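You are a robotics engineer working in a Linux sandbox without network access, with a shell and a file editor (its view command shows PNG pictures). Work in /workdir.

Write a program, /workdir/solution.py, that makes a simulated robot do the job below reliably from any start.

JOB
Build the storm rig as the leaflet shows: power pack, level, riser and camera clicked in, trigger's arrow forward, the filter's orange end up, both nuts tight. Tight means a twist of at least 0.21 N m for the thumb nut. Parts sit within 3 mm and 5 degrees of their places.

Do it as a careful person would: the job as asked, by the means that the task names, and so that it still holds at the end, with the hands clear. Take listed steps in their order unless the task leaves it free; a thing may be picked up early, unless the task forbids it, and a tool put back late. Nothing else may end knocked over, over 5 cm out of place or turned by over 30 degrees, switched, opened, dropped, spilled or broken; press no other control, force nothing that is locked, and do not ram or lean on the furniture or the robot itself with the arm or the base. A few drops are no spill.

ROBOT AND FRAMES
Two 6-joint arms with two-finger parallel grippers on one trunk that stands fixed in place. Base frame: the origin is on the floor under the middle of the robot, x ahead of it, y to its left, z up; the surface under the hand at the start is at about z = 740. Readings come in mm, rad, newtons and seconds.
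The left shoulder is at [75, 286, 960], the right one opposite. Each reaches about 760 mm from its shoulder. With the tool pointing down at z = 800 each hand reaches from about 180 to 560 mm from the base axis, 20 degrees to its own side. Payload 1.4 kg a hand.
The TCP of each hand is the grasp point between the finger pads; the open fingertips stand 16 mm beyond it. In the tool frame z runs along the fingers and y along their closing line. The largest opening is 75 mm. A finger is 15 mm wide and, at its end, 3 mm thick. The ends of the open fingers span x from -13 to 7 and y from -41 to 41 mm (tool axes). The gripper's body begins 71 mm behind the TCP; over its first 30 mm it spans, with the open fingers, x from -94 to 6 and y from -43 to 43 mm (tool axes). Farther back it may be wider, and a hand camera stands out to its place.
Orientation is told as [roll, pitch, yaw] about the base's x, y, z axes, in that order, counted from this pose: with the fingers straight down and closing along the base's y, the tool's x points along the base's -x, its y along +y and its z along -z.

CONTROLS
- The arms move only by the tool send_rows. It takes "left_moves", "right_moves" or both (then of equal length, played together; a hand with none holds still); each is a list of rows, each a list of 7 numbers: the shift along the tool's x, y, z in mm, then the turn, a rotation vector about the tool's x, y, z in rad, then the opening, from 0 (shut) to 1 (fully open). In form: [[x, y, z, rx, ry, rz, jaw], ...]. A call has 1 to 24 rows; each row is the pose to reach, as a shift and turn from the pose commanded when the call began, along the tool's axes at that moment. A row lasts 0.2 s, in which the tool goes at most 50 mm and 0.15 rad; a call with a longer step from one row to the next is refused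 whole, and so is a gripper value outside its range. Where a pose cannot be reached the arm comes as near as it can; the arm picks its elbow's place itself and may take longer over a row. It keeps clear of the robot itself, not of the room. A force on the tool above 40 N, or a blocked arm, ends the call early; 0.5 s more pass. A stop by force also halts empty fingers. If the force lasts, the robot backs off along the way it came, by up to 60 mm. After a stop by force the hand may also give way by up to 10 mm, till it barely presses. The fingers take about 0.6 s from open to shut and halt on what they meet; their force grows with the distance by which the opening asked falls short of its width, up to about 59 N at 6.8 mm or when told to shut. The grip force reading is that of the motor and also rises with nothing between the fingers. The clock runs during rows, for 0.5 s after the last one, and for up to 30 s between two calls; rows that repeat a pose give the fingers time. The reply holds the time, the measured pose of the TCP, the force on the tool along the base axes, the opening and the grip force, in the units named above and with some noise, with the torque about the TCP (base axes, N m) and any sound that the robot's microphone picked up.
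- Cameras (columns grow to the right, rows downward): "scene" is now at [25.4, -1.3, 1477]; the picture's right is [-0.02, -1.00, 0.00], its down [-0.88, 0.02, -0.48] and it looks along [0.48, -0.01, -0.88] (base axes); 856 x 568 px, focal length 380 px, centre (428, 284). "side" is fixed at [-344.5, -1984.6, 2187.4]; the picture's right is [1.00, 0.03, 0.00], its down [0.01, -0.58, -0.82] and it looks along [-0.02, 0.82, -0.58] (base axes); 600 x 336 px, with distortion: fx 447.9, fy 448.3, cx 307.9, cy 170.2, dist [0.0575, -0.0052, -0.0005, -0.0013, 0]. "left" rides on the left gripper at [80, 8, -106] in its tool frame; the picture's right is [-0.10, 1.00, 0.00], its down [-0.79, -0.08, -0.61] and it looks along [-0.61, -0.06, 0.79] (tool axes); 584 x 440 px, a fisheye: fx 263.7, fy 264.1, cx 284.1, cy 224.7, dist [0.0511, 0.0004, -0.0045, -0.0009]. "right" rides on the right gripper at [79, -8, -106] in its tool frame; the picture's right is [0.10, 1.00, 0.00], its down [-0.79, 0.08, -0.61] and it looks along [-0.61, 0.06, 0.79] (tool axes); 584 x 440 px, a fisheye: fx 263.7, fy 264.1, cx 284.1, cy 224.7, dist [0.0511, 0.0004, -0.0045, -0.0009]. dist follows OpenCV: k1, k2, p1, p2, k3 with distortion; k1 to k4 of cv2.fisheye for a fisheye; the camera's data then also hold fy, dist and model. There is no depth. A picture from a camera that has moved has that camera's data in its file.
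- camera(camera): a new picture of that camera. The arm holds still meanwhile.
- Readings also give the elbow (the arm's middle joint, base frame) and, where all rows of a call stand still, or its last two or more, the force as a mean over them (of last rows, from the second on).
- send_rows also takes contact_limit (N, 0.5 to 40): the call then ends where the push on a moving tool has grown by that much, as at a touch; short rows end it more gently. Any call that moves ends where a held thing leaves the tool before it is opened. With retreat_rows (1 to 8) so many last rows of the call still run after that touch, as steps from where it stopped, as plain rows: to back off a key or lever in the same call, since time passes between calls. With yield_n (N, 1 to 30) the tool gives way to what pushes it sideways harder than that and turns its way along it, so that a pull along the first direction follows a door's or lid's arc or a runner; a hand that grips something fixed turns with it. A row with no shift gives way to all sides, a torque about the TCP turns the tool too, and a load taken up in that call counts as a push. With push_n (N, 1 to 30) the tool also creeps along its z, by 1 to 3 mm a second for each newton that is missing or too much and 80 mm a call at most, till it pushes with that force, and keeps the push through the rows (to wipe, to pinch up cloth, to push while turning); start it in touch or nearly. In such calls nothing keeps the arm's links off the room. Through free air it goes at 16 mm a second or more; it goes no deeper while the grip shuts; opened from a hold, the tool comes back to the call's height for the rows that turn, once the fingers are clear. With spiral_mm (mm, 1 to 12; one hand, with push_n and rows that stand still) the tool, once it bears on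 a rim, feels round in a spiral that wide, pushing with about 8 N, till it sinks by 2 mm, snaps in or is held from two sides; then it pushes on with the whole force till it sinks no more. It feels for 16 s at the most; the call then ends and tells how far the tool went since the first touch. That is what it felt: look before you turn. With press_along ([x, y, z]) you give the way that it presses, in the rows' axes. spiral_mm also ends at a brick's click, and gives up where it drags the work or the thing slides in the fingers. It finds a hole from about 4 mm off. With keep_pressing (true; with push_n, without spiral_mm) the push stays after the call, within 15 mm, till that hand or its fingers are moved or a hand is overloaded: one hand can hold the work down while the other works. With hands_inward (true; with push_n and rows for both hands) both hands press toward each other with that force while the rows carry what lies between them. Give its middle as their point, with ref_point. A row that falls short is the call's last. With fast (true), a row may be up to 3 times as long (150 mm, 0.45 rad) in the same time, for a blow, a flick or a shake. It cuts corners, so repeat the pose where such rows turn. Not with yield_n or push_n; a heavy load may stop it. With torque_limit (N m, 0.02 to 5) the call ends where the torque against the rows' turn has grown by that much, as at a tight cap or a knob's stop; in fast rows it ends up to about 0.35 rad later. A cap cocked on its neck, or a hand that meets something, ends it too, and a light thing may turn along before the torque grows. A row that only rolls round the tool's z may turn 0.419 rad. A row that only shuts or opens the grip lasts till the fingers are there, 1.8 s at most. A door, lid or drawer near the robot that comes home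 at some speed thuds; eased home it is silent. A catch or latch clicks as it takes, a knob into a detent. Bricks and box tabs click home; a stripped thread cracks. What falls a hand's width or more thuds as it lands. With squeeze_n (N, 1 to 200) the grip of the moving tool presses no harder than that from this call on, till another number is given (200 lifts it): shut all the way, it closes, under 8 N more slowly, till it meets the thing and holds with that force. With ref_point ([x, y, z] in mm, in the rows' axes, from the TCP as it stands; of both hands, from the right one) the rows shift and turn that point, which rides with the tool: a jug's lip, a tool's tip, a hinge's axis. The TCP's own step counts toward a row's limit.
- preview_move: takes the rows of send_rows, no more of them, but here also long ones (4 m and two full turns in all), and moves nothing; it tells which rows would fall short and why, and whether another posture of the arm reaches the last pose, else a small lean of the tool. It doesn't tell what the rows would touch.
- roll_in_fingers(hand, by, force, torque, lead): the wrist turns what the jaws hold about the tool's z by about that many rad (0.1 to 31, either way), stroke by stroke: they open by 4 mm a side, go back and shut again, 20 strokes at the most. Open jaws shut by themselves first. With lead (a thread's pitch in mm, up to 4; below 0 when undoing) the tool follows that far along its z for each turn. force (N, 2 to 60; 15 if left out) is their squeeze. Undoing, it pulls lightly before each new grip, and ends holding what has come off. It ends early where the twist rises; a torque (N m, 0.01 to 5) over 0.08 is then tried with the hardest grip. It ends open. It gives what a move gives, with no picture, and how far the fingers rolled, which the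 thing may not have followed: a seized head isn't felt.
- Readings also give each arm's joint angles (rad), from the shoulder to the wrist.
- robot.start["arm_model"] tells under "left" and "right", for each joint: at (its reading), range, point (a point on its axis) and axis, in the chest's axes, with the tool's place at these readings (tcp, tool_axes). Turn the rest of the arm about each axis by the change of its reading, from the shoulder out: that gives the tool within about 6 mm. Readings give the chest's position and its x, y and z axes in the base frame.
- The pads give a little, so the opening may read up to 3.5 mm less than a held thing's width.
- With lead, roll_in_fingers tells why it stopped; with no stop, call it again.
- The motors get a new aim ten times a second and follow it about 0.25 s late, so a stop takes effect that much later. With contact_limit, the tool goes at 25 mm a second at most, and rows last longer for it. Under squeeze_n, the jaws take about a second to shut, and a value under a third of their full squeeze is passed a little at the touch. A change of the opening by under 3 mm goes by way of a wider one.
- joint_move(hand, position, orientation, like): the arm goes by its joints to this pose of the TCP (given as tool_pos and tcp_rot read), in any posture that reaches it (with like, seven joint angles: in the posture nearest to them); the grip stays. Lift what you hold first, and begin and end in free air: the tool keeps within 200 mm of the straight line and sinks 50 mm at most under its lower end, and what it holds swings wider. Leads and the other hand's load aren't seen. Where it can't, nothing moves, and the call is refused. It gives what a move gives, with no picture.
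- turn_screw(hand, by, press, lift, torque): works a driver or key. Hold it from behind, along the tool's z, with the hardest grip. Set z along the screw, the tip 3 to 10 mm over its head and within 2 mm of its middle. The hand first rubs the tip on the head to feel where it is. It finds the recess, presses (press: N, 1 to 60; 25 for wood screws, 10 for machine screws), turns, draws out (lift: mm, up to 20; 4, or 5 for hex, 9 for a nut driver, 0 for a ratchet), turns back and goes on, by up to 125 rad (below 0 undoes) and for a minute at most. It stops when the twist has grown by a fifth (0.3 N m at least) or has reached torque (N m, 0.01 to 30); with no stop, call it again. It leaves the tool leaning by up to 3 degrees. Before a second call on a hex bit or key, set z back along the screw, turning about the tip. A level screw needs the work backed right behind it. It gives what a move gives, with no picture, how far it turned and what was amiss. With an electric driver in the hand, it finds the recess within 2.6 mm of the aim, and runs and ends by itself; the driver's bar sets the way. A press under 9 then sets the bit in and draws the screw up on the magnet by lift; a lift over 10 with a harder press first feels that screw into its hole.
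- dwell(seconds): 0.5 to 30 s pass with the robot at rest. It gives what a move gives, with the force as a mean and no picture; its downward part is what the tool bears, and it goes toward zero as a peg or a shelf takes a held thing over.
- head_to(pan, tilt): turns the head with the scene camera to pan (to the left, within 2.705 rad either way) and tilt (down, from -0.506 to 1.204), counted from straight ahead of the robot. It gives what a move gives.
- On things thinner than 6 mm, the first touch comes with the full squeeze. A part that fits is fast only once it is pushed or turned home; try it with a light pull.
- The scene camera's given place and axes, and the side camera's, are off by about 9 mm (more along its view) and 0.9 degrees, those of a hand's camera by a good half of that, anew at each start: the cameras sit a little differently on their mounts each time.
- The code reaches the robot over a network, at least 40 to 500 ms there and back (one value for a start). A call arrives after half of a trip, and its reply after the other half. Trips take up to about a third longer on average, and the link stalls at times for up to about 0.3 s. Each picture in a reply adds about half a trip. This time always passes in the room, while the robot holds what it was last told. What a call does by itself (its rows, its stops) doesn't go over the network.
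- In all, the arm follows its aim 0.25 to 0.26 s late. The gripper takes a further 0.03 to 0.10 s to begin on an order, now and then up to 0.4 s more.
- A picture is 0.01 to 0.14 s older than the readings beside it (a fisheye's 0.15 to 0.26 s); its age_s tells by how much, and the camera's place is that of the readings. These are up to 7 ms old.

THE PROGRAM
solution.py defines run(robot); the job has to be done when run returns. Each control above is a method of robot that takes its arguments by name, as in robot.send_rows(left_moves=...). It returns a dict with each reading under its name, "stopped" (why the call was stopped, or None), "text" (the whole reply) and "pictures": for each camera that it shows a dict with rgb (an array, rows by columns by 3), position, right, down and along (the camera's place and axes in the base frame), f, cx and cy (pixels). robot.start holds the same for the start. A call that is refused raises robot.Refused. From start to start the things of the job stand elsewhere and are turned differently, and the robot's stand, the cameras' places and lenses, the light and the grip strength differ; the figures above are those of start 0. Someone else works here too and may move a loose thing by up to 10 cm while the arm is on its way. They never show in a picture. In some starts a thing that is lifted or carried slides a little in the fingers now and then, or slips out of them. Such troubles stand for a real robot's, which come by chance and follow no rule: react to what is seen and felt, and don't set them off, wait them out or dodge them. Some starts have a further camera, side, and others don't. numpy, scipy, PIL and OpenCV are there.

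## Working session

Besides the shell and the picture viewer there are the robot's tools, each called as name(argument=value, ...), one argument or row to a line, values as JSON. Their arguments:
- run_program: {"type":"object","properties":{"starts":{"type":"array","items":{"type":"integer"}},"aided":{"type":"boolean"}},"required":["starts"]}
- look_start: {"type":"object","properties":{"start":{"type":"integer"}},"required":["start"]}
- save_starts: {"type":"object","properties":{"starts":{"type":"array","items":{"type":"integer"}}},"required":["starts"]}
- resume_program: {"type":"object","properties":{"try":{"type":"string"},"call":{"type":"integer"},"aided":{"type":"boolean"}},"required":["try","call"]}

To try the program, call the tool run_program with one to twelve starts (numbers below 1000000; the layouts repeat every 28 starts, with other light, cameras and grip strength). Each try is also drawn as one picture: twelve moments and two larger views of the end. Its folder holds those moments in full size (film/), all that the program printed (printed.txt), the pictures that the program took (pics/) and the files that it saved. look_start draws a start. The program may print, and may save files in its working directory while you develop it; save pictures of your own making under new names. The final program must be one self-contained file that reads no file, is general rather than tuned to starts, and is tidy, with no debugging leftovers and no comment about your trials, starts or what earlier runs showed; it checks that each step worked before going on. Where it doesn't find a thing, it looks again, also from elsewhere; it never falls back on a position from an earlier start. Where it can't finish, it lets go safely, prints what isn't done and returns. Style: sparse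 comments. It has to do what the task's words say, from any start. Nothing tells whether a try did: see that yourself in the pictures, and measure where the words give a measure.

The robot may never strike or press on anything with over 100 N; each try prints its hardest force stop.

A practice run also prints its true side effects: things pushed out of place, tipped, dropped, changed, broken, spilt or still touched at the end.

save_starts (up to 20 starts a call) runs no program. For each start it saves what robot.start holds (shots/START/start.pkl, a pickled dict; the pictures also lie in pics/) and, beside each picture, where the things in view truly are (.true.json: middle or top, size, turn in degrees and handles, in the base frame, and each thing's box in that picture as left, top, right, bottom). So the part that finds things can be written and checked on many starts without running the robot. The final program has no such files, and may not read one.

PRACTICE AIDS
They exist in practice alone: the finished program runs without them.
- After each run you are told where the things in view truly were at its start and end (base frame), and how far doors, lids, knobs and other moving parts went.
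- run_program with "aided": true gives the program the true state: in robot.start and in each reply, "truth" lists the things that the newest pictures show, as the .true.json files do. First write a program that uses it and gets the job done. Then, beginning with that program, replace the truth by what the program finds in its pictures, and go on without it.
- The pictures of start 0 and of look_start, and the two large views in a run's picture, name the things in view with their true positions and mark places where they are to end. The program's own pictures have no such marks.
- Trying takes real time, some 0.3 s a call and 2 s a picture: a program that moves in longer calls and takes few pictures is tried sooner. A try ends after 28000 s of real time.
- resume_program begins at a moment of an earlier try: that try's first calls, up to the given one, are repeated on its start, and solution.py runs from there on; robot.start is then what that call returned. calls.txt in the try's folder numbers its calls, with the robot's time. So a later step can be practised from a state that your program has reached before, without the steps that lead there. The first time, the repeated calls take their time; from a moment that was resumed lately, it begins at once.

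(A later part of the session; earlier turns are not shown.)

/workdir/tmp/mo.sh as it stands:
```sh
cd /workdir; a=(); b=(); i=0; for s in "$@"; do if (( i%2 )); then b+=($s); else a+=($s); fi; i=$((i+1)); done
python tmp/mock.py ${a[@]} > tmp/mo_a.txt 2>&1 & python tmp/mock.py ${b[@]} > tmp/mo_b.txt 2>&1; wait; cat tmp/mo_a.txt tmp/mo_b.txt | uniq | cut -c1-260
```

```bash
cd /workdir && ls && wc -l src/*.py && cat mk.py
```

```text
dev.py
kin.py
mk.py
mkres.py
mv0.py
pics
rec.py
runs
shots
show.py
solution.py
src
src_026
src_029
src_034
src_035
src_036
start0
tmp
vis.py
   120 src/a_geo.py
   201 src/b_shape.py
   168 src/c_parts.py
   305 src/d_view.py
   119 src/e_arm.py
   146 src/f_belief.py
   560 src/g_plan.py
   431 src/h_eyes.py
   157 src/i_hands.py
   450 src/j_skills.py
   407 src/k_job.py
  3064 total
"""python mk.py [devfile] -> solution.py = src + recorder + devfile"""
import sys,glob
s=''.join(open(f).read() for f in sorted(glob.glob('src/*.py'))).rstrip()+'\n'
if len(sys.argv)>1:
    s+=open('rec.py').read()+open(sys.argv[1]).read()
open('solution.py','w').write(s)
```

```bash
cd /workdir && python tmp/lint.py; cat tmp/mo2.sh; grep -n "note(" src/*.py
```

```text
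undefined traceback in persist
arity passed.add((a, b))
unused: ['EX', 'measure']
long lines: 23 164
cd /workdir; bash tmp/mo.sh "$@" | sed -E 's/(lev|pac|wei|ris|cam|tri|hol|fil|pos|roo|nut):[lr][0-9]+ //g' | cut -c1-220
src/h_eyes.py:198:            self.note('turned about', thing.kind.name, thing.front)
src/h_eyes.py:425:        self.note('decide', thing.kind.name, [(round(o[0], 2), round(np.degrees(lean_of(o[1])))) for o in options])
src/j_skills.py:44:                self.note('slid', untwist(moves[np.argmax(merits)]), np.round(merits, 2).tolist())
src/j_skills.py:73:            self.note('witness', untwist(inv(before) @ arm.grasp.local) * np.r_[1, 1, 1, 57, 57, 57])
src/j_skills.py:127:        self.note('tip down', apply(arm.T, [[0, 37.5, 16], [0, -37.5, 16]]))
src/j_skills.py:130:        self.note('pushed', apply(arm.T, [[0, 37.5, 16], [0, -37.5, 16]]))
src/j_skills.py:133:        self.note('rolled', apply(arm.T, [[0, 37.5, 16], [0, -37.5, 16]]))
src/j_skills.py:220:            self.note('strain', untwist(strain) * np.r_[1, 1, 1, 57, 57, 57], _)
src/j_skills.py:269:            self.note('led', short - gone, lead)
src/j_skills.py:292:        self.note('lowered', (inv(seat.base.T @ seat.at) @ part.T)[:3, 3])
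src/j_skills.py:295:            self.note('spiral', (inv(seat.base.T @ seat.at) @ part.T)[:3, 3])
src/j_skills.py:319:        self.note('aimed', (inv(base.T @ at) @ arm.held.T)[:3, 3])
src/j_skills.py:323:        self.note('seen', (inv(base.T @ at) @ arm.held.T)[:3, 3])
src/j_skills.py:357:                self.note('confirm', verdicts[-1], self.match(view, part).favour(inv(view.camera.T) @ part.T))
src/j_skills.py:367:        self.note('left', (inv(seat.base.T @ seat.at) @ part.T)[:3, 3], self.catch, seen)
src/j_skills.py:373:            self.note('pressed home', (inv(seat.base.T @ seat.at) @ part.T)[:3, 3], self.catch, seen)
src/j_skills.py:400:                self.note('snug', np.round(twists, 2).tolist())
src/j_skills.py:404:        self.note('not snug', np.round(twists, 2).tolist())
src/j_skills.py:440:            self.note('stroke', np.ptp(yaws), (inv(seat.at) @ nut.local)[:3, 3], np.round(frictions[-1:], 2).tolist())
src/k_job.py:63:                self.note('guesses', point, [(round(m, 2), apply(T, part.shape.middle).round().tolist(), round(np.degrees(lean_of(T)))) for m, T, _ in guesses[:3]])
src/k_job.py:113:        self.note('aside', part.kind.name, way and way.cost)
src/k_job.py:139:                self.note('drag', kind.name, shift, way.cost)
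src/k_job.py:159:        self.note('plate', plate.T[:2, 3], np.degrees(yaw_of(plate.T)), goal[:2, 3], np.degrees(yaw_of(goal)), [t.kind.name for t in blockers])
src/k_job.py:235:            self.note('step', step, name, way.arm.name, np.degrees(lean_of(part.T @ way.grip.T @ TOOL_DOWN)).round(), round(way.cost, 1), then is not None)
src/k_job.py:246:            self.note('pass', arm.held.kind.name, then.take.arm.name, then.T[:3, 3], round(then.cost, 1), then.take.grip.fine)
src/k_job.py:249:            self.note('down', round(np.degrees(lean_of(then))))
src/k_job.py:369:                self.note('trace', '' if isinstance(setback, Setback) else traceback.format_exc()[-700:])
```

```bash
cd /workdir && cat src/a_geo.py src/b_shape.py src/c_parts.py
```

```text
"""Builds the storm rig with two arms, guided by the head camera and the hand cameras.

Lengths are in mm, angles in rad, poses are 4x4 matrices.
"""
import contextlib
import itertools
import re
from collections import Counter, namedtuple
from dataclasses import dataclass, replace
from functools import lru_cache

import cv2
import numpy as np
from scipy.linalg import block_diag
from scipy.sparse.csgraph import dijkstra
from scipy.spatial.distance import cdist
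from scipy.spatial.transform import Rotation

TABLE = 740.0
EX, EY, EZ = np.eye(3)
PI = np.pi


class Setback(Exception):
    """A step did not go as planned; the scene has to be looked at anew."""


class NoWay(Setback):
    """An arm finds no free way; it has not moved."""


# ---------------------------------------------------------------- geometry

def norm(v):
    return np.linalg.norm(v, axis=-1)


def unit(v):
    return v / (norm(v)[..., None] + 1e-12)


def pose(p=(0, 0, 0), R=np.eye(3)):
    T = np.zeros(np.broadcast_shapes(np.shape(p)[:-1], np.shape(R)[:-2]) + (4, 4))
    T[..., :3, :3], T[..., :3, 3], T[..., 3, 3] = R, p, 1
    return T


def spin(axis, angle):
    i, j = (axis + 1) % 3, (axis + 2) % 3
    T = np.tile(np.eye(4), np.shape(angle) + (1, 1))
    T[..., i, i] = T[..., j, j] = np.cos(angle)
    T[..., j, i], T[..., i, j] = np.sin(angle), -np.sin(angle)
    return T


def inv(T):
    R = np.swapaxes(T[..., :3, :3], -1, -2)
    return pose(-(R @ T[..., :3, 3:])[..., 0], R)


def apply(T, X):
    X = np.asarray(X, float)
    return X @ np.swapaxes(T[..., :3, :3], -1, -2) + (T[..., :3, 3] if X.ndim == 1 else T[..., None, :3, 3])


def twist(v):
    v = np.asarray(v, float)
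    return pose(v[..., :3], Rotation.from_rotvec(v[..., 3:].copy()).as_matrix())


def untwist(T):
    return np.concatenate([T[..., :3, 3], Rotation.from_matrix(T[..., :3, :3]).as_rotvec()], -1)


def adjoint(T):
    R = T[:3, :3]
    return np.block([[R, np.cross(T[:3, 3], R.T).T], [np.zeros((3, 3)), R]])


def raised(T, height):
    return pose(np.multiply.outer(height, EZ)) @ T


def backed(T, distance):
    return T @ pose(np.multiply.outer(distance, -EZ))


def standing(x, y, yaw, z=TABLE):
    return pose(np.stack(np.broadcast_arrays(x, y, z), -1)) @ spin(2, yaw)


def yaw_of(T):
    return np.arctan2(T[..., 1, 0] - T[..., 0, 1], T[..., 0, 0] + T[..., 1, 1])


def levelled(T, z=TABLE):
    return standing(T[0, 3], T[1, 3], yaw_of(T), z)


def lean_of(T):
    return np.arccos(np.clip(T[..., 2, 2], -1, 1))


def wrap(a, period=2 * PI):
    return (a + period / 2) % period - period / 2


def gap(A, B):
    v = untwist(inv(A) @ B)
    return norm(v[..., :3]), norm(v[..., 3:])


def line(A, B, steps):
    return A @ twist(np.outer(np.arange(1, steps + 1) / steps, untwist(inv(A) @ B)))


def grid(*axes):
    return np.stack(np.meshgrid(*axes, indexing='ij'), -1).reshape(-1, len(axes))


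# ---------------------------------------------------------------- shapes

FACES = ((0, 3, 2, 1), (4, 5, 6, 7), (0, 1, 5, 4), (1, 2, 6, 5), (2, 3, 7, 6), (3, 0, 4, 7))


def prism(colour, low, high, fillet=0.0):
    return dict(colour=colour, corners=np.array([*low, *high], float), fillet=fillet)


def box(colour, x, y, z, fillet=0.0, top=None):
    """A span is (from, to), or one number for a width about zero. `top` tapers the box."""
    def ring(x, y, z):
        (x0, x1), (y0, y1) = [sorted(s) if isinstance(s, tuple) else (-s / 2, s / 2) for s in (x, y)]
        return [(x0, y0, z), (x1, y0, z), (x1, y1, z), (x0, y1, z)]
    return prism(colour, ring(x, y, z[0]), ring(*(top or (x, y)), z[1]), fillet)


def rod(colour, diameter, at, span, axis=2, fillet=0.0, bore=0.0):
    centre = np.insert(np.array(at, float), axis, 0)
    return dict(colour=colour, radius=diameter / 2, centre=centre, span=span, axis=axis, fillet=fillet, bore=bore / 2)


def frame(colour, at, inside, outside, z):
    (x, y), (a, b), (c, d) = at, np.divide(inside, 2), np.divide(outside, 2)
    return [box(colour, (x - c, x - a), (y - d, y + d), z), box(colour, (x + a, x + c), (y - d, y + d), z),
            box(colour, (x - a, x + a), (y - d, y - b), z), box(colour, (x - a, x + a), (y + b, y + d), z)]


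def prism_planes(corners):
    quads = corners[np.array(FACES)]
    normals = unit(np.cross(quads[:, 2] - quads[:, 0], quads[:, 3] - quads[:, 1]))
    return normals, (normals * quads.mean(1)).sum(1)


def prism_edges(solid, step):
    corners, r = solid['corners'], solid['fillet']
    normals, _ = prism_planes(corners)
    for f, g in itertools.combinations(range(6), 2):
        shared = sorted(set(FACES[f]) & set(FACES[g]))
        if len(shared) < 2:
            continue
        a, b = corners[shared]
        length = norm(b - a)
        if length > 2 * r + 2.5:
            s = np.arange(r + 1, length - r - 1, step)
            s += (length - r - 1 - s[-1]) / 2
            along, n1, n2 = (b - a) / length, normals[f], normals[g]
            P = a + s[:, None] * along - r * (n1 + n2) / (1 + n1 @ n2)
            yield P, along, n1, n2, r


def rod_edges(solid, step):
    k, r, (lo, hi) = solid['axis'], solid['fillet'], solid['span']
    axis, u, v = np.roll(np.eye(3), -k, 0)
    for radius, out, r in ((solid['radius'], 1, r), (solid['bore'], -1, 0)):
        if radius:
            a = np.linspace(0, 2 * PI, max(12, int(6.3 * radius / step)), endpoint=False)[:, None]
            radial = np.cos(a) * u + np.sin(a) * v
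            for end, s in ((lo, -1), (hi, 1)):
                P = solid['centre'] + (radius - r) * radial + (end - s * r) * axis
                yield P, np.cross(axis, radial), out * radial, s * axis, r
    s = np.arange(lo + 1 + solid['fillet'], hi - 1 - solid['fillet'], step)
    for side in (axis, -axis):
        yield solid['centre'] + s[:, None] * axis, side, np.zeros(3), np.zeros(3), solid['radius']


def block_of(solid):
    """A solid as an obstacle: its frame, half sizes, and the radius of its corners about that frame's z."""
    if 'corners' in solid:
        lo, hi = solid['corners'].min(0), solid['corners'].max(0)
        return pose((lo + hi) / 2), (hi - lo) / 2, 0.0
    axes, r, (lo, hi) = np.roll(np.eye(3), -solid['axis'] - 1, 0).T, solid['radius'], solid['span']
    return pose(solid['centre'] + axes[:, 2] * (lo + hi) / 2, axes), np.array([r, r, (hi - lo) / 2]), r


class Shape:
    """A union of coloured prisms and rods, with sample points along its edges."""

    def __init__(self, solids, step=2.0):
        prisms = [s for s in solids if 'corners' in s]
        self.rods = [s for s in solids if 'radius' in s]
        self.solids = prisms + self.rods
        planes = [prism_planes(s['corners']) for s in prisms]
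        self.normals = np.array([p[0] for p in planes]).reshape(-1, 6, 3)
        self.offsets = np.array([p[1] for p in planes]).reshape(-1, 6)
        self.colours = np.array([s['colour'] for s in self.solids], float)
        rows = []
        for s in self.solids:
            for P, *rest in (prism_edges if 'corners' in s else rod_edges)(s, step):
                rows.append(np.hstack([P, *(np.broadcast_to(c, P.shape) for c in rest[:3]), np.full((len(P), 1), rest[3])]))
        self.edges = np.vstack(rows)
        frames, self.halves, self.radii = (np.array(x) for x in zip(*map(block_of, self.solids)))
        self.to_blocks = inv(frames)
        self.skin = self.cover(frames)
        self.lo, self.hi = self.skin.min(0), self.skin.max(0)
        self.middle = (self.lo + self.hi) / 2
        self.reach = norm(self.hi - self.lo) / 2 + 1

    def cover(self, frames, step=13):
        points = []
        for T, half, r in zip(frames, self.halves, self.radii):
            P = grid(*(np.linspace(-h, h, int(2 * h / step) + 2 + (r > 0)) for h in half))
            P = P[(np.abs(P) > half - 1e-6).any(1)]
            if r:
                P[:, :2] *= r / np.maximum(norm(P[:, :2]), r)[:, None]
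            points.append(apply(T, P))
        points = np.vstack(points)
        points = points[self.distance(points) > -0.6]
        return points[np.unique(np.round(points / 5), axis=0, return_index=True)[1]]

    def distance(self, X):
        """Signed distance from points (n, 3) to the solids' bounding blocks."""
        d = np.abs(apply(self.to_blocks, X)) - self.halves[:, None]
        r = self.radii[:, None]
        a, b = d[..., 0] + r, d[..., 1] + r
        flat = np.hypot(np.maximum(a, 0), np.maximum(b, 0)) + np.minimum(np.maximum(a, b), 0) - r
        up = d[..., 2]
        return (np.hypot(np.maximum(flat, 0), np.maximum(up, 0)) + np.minimum(np.maximum(flat, up), 0)).min(0)

    def cast(self, eye, dirs, shrink=0.0):
        """Distance, solid and surface normal where each ray from `eye` first hits."""
        best, which, normal = np.full(len(dirs), np.inf), np.zeros(len(dirs), int), np.zeros((len(dirs), 3))
        to_middle = self.middle - eye
        near = to_middle @ to_middle - np.maximum(dirs @ to_middle, 0) ** 2 < self.reach ** 2
        near |= norm(to_middle) < self.reach
        if not near.any():
            return best, which, normal
        D = dirs[near]
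        rows = np.arange(len(D))
        hits, normals = [], []
        if len(self.normals):
            rate = (D @ self.normals.reshape(-1, 3).T).reshape(len(D), -1, 6)
            t = (self.offsets - shrink - self.normals @ eye) / np.where(np.abs(rate) < 1e-9, 1e-9, rate)
            enter = np.where(rate <= -1e-9, t, -np.inf)
            first, last = enter.max(2), np.where(rate > -1e-9, t, np.inf).min(2)
            first = np.where((first < last) & (first > 0), first, np.inf)
            s = first.argmin(1)
            hits.append((first[rows, s], s))
            normals.append(self.normals[s, enter[rows, s].argmax(1)])
        for i, s in enumerate(self.rods, len(self.normals)):
            t, n = self.cast_rod(s, eye, D, shrink)
            hits.append((t, np.full(len(D), i)))
            normals.append(n)
        hits = np.array(hits)
        k = hits[:, 0].argmin(0)
        best[near], which[near], normal[near] = hits[k, 0, rows], hits[k, 1, rows], np.array(normals)[k, rows]
        return best, which, normal

    @staticmethod
    def cast_rod(s, eye, D, shrink):
        k = s['axis']
        flat = 1 - np.eye(3)[k]
        o, d = (eye - s['centre']) * flat, D * flat
        a, b = (d * d).sum(1) + 1e-12, d @ o

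        def wall(radius):
            root = np.sqrt(np.maximum(b * b - a * (o @ o - radius ** 2), 0))
            return (-b - root) / a, (-b + root) / a
        rate = np.where(np.abs(D[:, k]) < 1e-9, 1e-9, D[:, k])
        caps = (np.array([s['span'][0] + shrink, s['span'][1] - shrink])[:, None] - eye[k]) / rate
        t0, t1 = wall(s['radius'] - shrink)
        first, last = np.maximum(t0, caps.min(0)), np.minimum(t1, caps.max(0))
        side = np.where(t0 > caps.min(0), 1.0, 0.0)
        if s['bore']:
            h0, h1 = wall(s['bore'] + shrink)
            inside = (first > h0) & (first < h1)
            first, side = np.where(inside, h1, first), np.where(inside, -1.0, side)
        normal = np.where(side[:, None] != 0, side[:, None] * unit(o + first[:, None] * d),
                          -np.sign(rate)[:, None] * np.eye(3)[k])
        return np.where((first < last) & (first > 0), first, np.inf), normal

    def outline(self, eye):
        """The edge points as seen from `eye`: place, tangent, rounding, and whether each can show."""
        E = self.edges
        P, T, n1, n2, r = E[:, :3], E[:, 3:6], E[:, 6:9], E[:, 9:12], E[:, 12]
        view = unit(eye - P)
        f1, f2 = (n1 * view).sum(1), (n2 * view).sum(1)
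        across = unit(np.cross(T, view))
        across *= np.where(((n1 + n2) * across).sum(1) < 0, -1, 1)[:, None]
        contour = f1 * f2 <= 0
        keep = contour | ((f1 > 0) & (r < 1.2))
        P = P + r[:, None] * np.where(contour[:, None], across, unit(n1 + n2))
        return P, T, np.where(n1.any(1), r, 0), keep

    def lying(self, bearing, angle):
        """Its pose on level ground, over the origin, when the side at this bearing and angle from -z is down."""
        T, rims = spin(1, angle) @ spin(2, -bearing), self.edges[self.edges[:, 6:9].any(1)]
        return pose(-np.r_[apply(T, self.middle)[:2], (apply(T, rims[:, :3])[:, 2] - rims[:, 12]).min()]) @ T


class Balls:
    """A union of balls (x, y, z, radius), as an obstacle."""

    def __init__(self, balls):
        self.X, self.r = balls[:, :3], balls[:, 3]
        self.lo, self.hi = (self.X - self.r[:, None]).min(0), (self.X + self.r[:, None]).max(0)

    def distance(self, X):
        return (cdist(X, self.X) - self.r).min(1)


# ---------------------------------------------------------------- the kit

# Colours of level faces against the table's, and how bright upright faces are against level ones.
BLACK, SHINY_BLACK, HOLE = (0.26, 0.26, 0.26, 0.62), (0.3, 0.26, 0.18, 0.6), (0.13, 0.12, 0.12, 1)
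GREY, SCREEN, SLATE = (0.5, 0.51, 0.53, 0.62), (0.5, 0.52, 0.52, 0.62), (0.55, 0.64, 0.7, 0.7)
SILVER, BRASSY, STEEL = (0.88, 0.87, 0.85, 0.77), (1.0, 0.9, 0.6, 0.7), (0.72, 0.71, 0.71, 1)
WHITE, PAPER, CLEAR = (1.1, 1.09, 1.05, 0.85), (1.25, 1.22, 1.18, 1), (0.85, 0.82, 0.78, 1)
YELLOW, ORANGE, AMBER = (1.13, 0.91, 0.3, 0.65), (1.25, 0.66, 0.34, 0.56), (0.66, 0.3, 0.14, 1)
RED, DARK_RED, LIME = (1.0, 0.36, 0.33, 0.6), (0.29, 0.05, 0.04, 1), (1.1, 1.22, 0.48, 0.7)
GREEN, BLUE, MIRROR = (0.46, 0.82, 0.55, 0.6), (0.35, 0.54, 0.79, 0.61), (0.88, 0.88, 0.88, 0.93)
ALONG_Y, ALONG_X = (0, PI), (PI / 2, -PI / 2)
ENDS, SIDES, FLAT = [(0, 0), (0, 180)], [(0, 90), (180, 90), (90, 90), (-90, 90)], [(90, 90)]
TILTS = np.radians([-25, -12, 0, 10, 20, 30, 38, 44, 50, 60, 70, 80])


@dataclass(eq=False)
class Grip:
    """The tool's pose in a part's frame. Only a fine grip serves to put the part into its seat.

    The fingers close on the part turned by `skew`, which it loses as it settles between the pads.
    """
    T: np.ndarray
    width: float
    fine: bool
    cost: float
    skew: tuple = (0, 0, 0)

    def closing(self):
        return replace(self, T=self.T @ pose(8 * EZ) @ twist((0, 0, 0, *self.skew)) @ pose(-8 * EZ), skew=(0, 0, 0))


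def grip(point, closings, width, cost=0.0, tilts=TILTS):
    """Ways to take a part with the fingertips at `point`. A cost of 3 or more means: for shifting it only."""
    closing, tilt = grid(closings, tilts).T
    T = pose(point) @ spin(2, closing) @ spin(0, PI) @ spin(2, PI) @ spin(1, -tilt) @ pose((0, 0, -8))
    return [Grip(t, width, cost < 3, cost + a * a * (1 if a > 0 else 3)) for t, a in zip(T, tilt)]


def shows_foot(grip):
    x, _, z = inv(grip.T)[:3, 3] - (80, 0, -106)
    return x < 0.04 * z


class Kind:
    """A sort of thing. Its grips are given but for its symmetry.

    turns: how many turns about z leave it the same (0: round); entry: where it begins to enter its seat;
    lift: how high it comes free; drop: how far over its seat the fingers have to leave it;
    top: where fingertips can press it home; clicks: whether it has to click in;
    falls: how it can lie after a fall, in degrees as for Shape.lying.
    """

    def __init__(self, name, solids, turns=1, grips=(), entry=0.0, lift=10.0, drop=0.0, mass=0.05, top=None,
                 clicks=False, falls=()):
        self.name, self.shape, self.mass, self.top, self.clicks = name, Shape(solids), mass, top, clicks
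        self.rests = [self.shape.lying(*np.radians(fall)) for fall in falls]
        self.grips = [replace(g, cost=g.cost + 2 * (not shows_foot(g))) for g in grips]
        self.lift, self.drop = lift, drop
        self.entry = entry * EZ if np.isscalar(entry) else np.array(entry, float)
        self.round, self.period = not turns, 2 * PI / (turns or 24)
        self.twins = spin(2, np.arange(turns or 24) * self.period)


def plate_solids():
    solids = [box(YELLOW, 250, 170, (4, 9)), rod(SHINY_BLACK, 26, (88, -64), (9, 16), bore=18.7)]
    for s in (-1, 1):
        solids += frame(SHINY_BLACK, (97 * s, -20), (17, 17), (23.6, 23.6), (9, 41))
        solids.append(rod(BRASSY, 8, (92 * s, 52), (9, 34.5), fillet=1.3))
    return (solids + frame(SHINY_BLACK, (0, 58), (73, 41), (77.4, 44.8), (9, 21.8))
            + frame(SHINY_BLACK, (0, -8), (37.4, 47.4), (44.8, 54.8), (9, 22.7)))


def camera_solids():
    return [box(BLACK, 123, (10, 51.5), (8.8, 62.4), 2), box(SILVER, 123, (10, 51.5), (62.4, 78), 1.5),
            rod(BLACK, 58.8, (0, 42), (-50, 8), 1), rod(SILVER, 58.8, (0, 42), (8, 10), 1),
            box(BLACK, 70, (-52, -50), (8, 78)), box(BLACK, (-61.1, -37.9), (-5.7, 14), (11.7, 62.8), 5),
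            rod(BLACK, 20, (39.9, 31.8), (78, 83.5)), rod(BLACK, 18, (-32, 33.7), (78, 83.5)),
            rod(RED, 8.8, (-51, 21.7), (78, 81)), box(SILVER, 38, (11, 50.5), (78, 90), top=(30, (18.8, 51.5))),
            box(SILVER, (6, 12), (22.8, 46.6), (90, 96.8)), box(SILVER, (-12, -6), (22.8, 46.6), (90, 96.8)),
            box(SCREEN, (-42.3, 35.2), (50.5, 51.8), (13.9, 58.3)), box(BLACK, 21.8, (48.5, 52), (70.1, 85.7)),
            box(BLACK, 36.5, (-9.7, 44), (0, 8))]


def holder_solids():
    solids = [box(GREY, 84, (3.6, 11.5), (77, 83)), box(PAPER, 24.2, (5, 10.2), (82, 83.1)),
              box(GREY, 82, (-11.4, 3.2), (0, 3.3))]
    for s in (-1, 1):
        solids.append(box(GREY, (38.4 * s, 42 * s), (-11.4, 11.5), (0, 82)))
        solids += [box(GREY, (x * s, 42 * s), y, (0, 82))
                   for x, y in ((31.1, (8.8, 11.5)), (32.1, (3.6, 6.2)), (32.1, (-5.6, 0.4)), (32.1, (-11.4, -8.6)))]
    return solids


ARROW = [[(-0.05, -15, z), (0.05, -15, z), (6.1, -4.9, z), (-6.1, -4.9, z)] for z in (29, 30.1)]
POST_SOLIDS = [box(STEEL, 16, 16, (0, 186)), rod(SILVER, 8, (0, 0), (186, 204), fillet=1)]

PLATE = Kind('ground plate', plate_solids(), 1,
             grip((0, -8, 20), ALONG_X, 44.8, 3) + grip((0, -8, 20), ALONG_Y, 54.8, 3), lift=0, mass=1.1)
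LEVEL = Kind('bubble level', [rod(MIRROR, 25, (0, 0), (7, 18.8), fillet=1), rod(MIRROR, 17.5, (0, 0), (0, 7)),
                              rod(LIME, 21, (0, 0), (18, 18.9))], 0,
             grip((0, 0, 19), [0], 25), entry=7, top=(0, 0, 19), clicks=True, falls=[*ENDS, (0, 62), (0, 90)])
PACK = Kind('power pack', [box(BLACK, 70.6, 38.4, (1.5, 40), 2), box(BLACK, 71, 39, (0, 1.5)),
                           box(GREEN, 66.6, (-14.3, -8.2), (39, 40.1))], 1,
            grip((0, 0, 30), ALONG_Y, 38.4) + [g for s in (-1, 1) for g in grip((22 * s, 0, 32), ALONG_Y, 38.4, 3)]
            + grip((0, 0, 32), ALONG_X, 70.6, 4),
            entry=13, mass=0.2, top=(0, 0, 40), clicks=True, falls=ENDS + SIDES)
WEIGHT = Kind('round weight', [rod(GREY, 50, (0, 0), (0, 16), fillet=1, bore=10.5),
                               rod(HOLE, 10.5, (0, 0), (0, 15))], 0,
              grip((0, 0, 11.5), [0], 50) + grip((-4, 0, 14), [0], 50, 3, TILTS[4:9]), entry=25.5, drop=1.5,
              mass=0.25, top=(0, 0, 16), falls=[(0, 0), (0, 90)])
RISER = Kind('camera riser', [box(BLUE, 36.3, 46.3, (0, 39.7)), box(BLUE, 48.1, 66, (39.7, 45)),
                              *frame(BLUE, (0, 0), (38.1, 56.3), (48.1, 66), (45, 52)),
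                              box(RED, (23, 28), 28, (40.4, 48.5), 0.8)], 1,
             grip((0, 0, 46), ALONG_Y, 66) + [g for s in (-1, 1) for g in grip((14 * s, 0, 47), ALONG_Y, 66, 3)
                                              + grip((0, 26 * s, 47), [-s * PI / 2], 48.1, 3)],
             entry=13.7, top=(0, 0, 45), clicks=True, falls=[*ENDS, (0, 76), (180, 81), (90, 76), (-90, 76)])
CAMERA = Kind('silver camera', camera_solids(), 1,
              grip((32, 30.7, 66), ALONG_Y, 41.5) + grip((40, 30.7, 64), ALONG_Y, 41.5, 0.5)
              + grip((0, -20, 44), ALONG_X, 58.8, 3) + grip((-28, 30.7, 73), ALONG_Y, 41.5, 3.5), entry=7,
              mass=0.5, top=(0, 30, 96.8), clicks=True,
              falls=[(0, 0), *SIDES, (-90, 166), (-23, 90), (-150, 90)])
TRIGGER = Kind('lightning trigger', [box(ORANGE, 34, (-19.7, 22.5), (6, 30), 2.5), prism(BLACK, *ARROW),
                                     rod(BLACK, 13, (0, 18), (-22.4, -19), 1), box(BLACK, 18, (-7.5, 10.5), (0, 2)),
                                     box(BLACK, 10, (-5, 8), (2, 6))], 1,
               grip((0, 1.4, 20), ALONG_X, 34) + grip((0, 0, 21), ALONG_Y, 45, 3), entry=(0, 22, 0),
               top=(0, -3, 30), falls=[*ENDS, *SIDES, (0, 37), (180, 37)])
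HOLDER = Kind('filter holder', holder_solids(), 1,
              grip((0, 7.5, 82), ALONG_Y, 8) + [g for s in (-1, 1) for g in grip((38 * s, 0, 66), ALONG_Y, 23, 3)
                                                + grip((36.6 * s, 0, 62), ALONG_X, 11, 3.5)], entry=75,
              top=(0, 7.5, 83), falls=ENDS + SIDES)
DARK_FILTER = Kind('square dark filter', [box(BLACK, 75, 2, (0, 75))], 2,
                   [g for x in (0, -20, 20) for g in grip((x, 0, 71), [0], 2, abs(x) / 20)], entry=79.7, lift=24,
                   drop=22, falls=FLAT)
TALL_FILTER = Kind('tall graduated filter',
                   [box(colour, 75, 2, z) for colour, z in
                    zip(np.linspace(CLEAR, AMBER, 6), itertools.pairwise((0, 42, 47, 52, 57, 63, 100)))], 2,
                   [g for x in (0, -20, 20) for g in grip((x, 0, 94), [0], 2, abs(x) / 20)], entry=79.7, lift=24,
                   top=(0, 0, 100), falls=FLAT)
FILTERS = DARK_FILTER, TALL_FILTER
POST = Kind('roof post', POST_SOLIDS, 4,
            [g for z in (172, 140, 110) for g in grip((0, 0, z), [0], 16, (172 - z) / 200)]
            + grip((-4, 0, 140), [0], 16, 1.5, TILTS[8:]),
            entry=32, lift=34, top=(0, 0, 204), falls=FLAT)
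RACKED = *FILTERS, POST
ROOF = Kind('rain roof', [box(SLATE, 230, 160, (0, 3)), box(BLACK, 69, 13.6, (3, 24), 1.5)]
            + [rod(SILVER, 8.5, (97 * s, 0), (2.5, 3.1)) for s in (-1, 1)], 2,
            grip((0, 0, 15), [0], 13.6) + grip((0, 0, 16), [PI / 2], 69, 2), entry=18, falls=ENDS)
NUT = Kind('thumb nut', [rod(RED, 30, (0, 0), (4.5, 14), fillet=0.7, bore=8.4), rod(RED, 16, (0, 0), (0, 4.5)),
                         rod(DARK_RED, 8.4, (0, 0), (4.5, 13.7))], 0,
           grip((0, 0, 11), [0], 30, 0, [0]) + grip((0, 0, 11.5), [0], 30, 3), entry=15, drop=6,
           falls=[*ENDS, (0, 90)])
FILTER_STAND = Kind('filter stand', [box(WHITE, 111, 64, (0, 5))]
                    + [box(WHITE, 82.8, (17 * s, 24 * s), (5, 21)) for s in (-1, 1)], 2)
POST_STAND = Kind('post stand', [box(WHITE, 115, 37, (0, 5))]
                  + [box(WHITE, (22.6 * s, 47.4 * s), 24.8, (5, 30)) for s in (-1, 1)], 2)
LEAFLET = Kind('leaflet', [prism(PAPER, *[[(x, y + d, z) for x, d in ((-210, 0), (210, 0), (210, 3), (-210, 3))]
                                          for y, z in ((0, 0), (148, 257))])])
SHELF = Shape([box(GREY, (-200, 159), 860, (793, 856))], 50)

# The leaflet's order: part, the step that it sits on (None: the plate), and its place there.
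STEPS = [(LEVEL, None, (88, -64, 9)), (PACK, None, (0, 58, 9)),
         (WEIGHT, None, (-92, 52, 9)), (WEIGHT, None, (92, 52, 9)),
         (RISER, None, (0, -8, 9)), (CAMERA, 4, (0, -17.2, 45)), (TRIGGER, 5, (0, 34, 92)),
         (HOLDER, 5, (0, -58.2, 3)), (DARK_FILTER, 7, (0, 1.9, 3.3)), (TALL_FILTER, 7, (0, -7.1, 3.3)),
         (POST, None, (97, -20, 9)), (POST, None, (-97, -20, 9)), (ROOF, None, (0, -20, 195)),
         (NUT, 12, (97, 0, 3)), (NUT, 12, (-97, 0, 3))]
```

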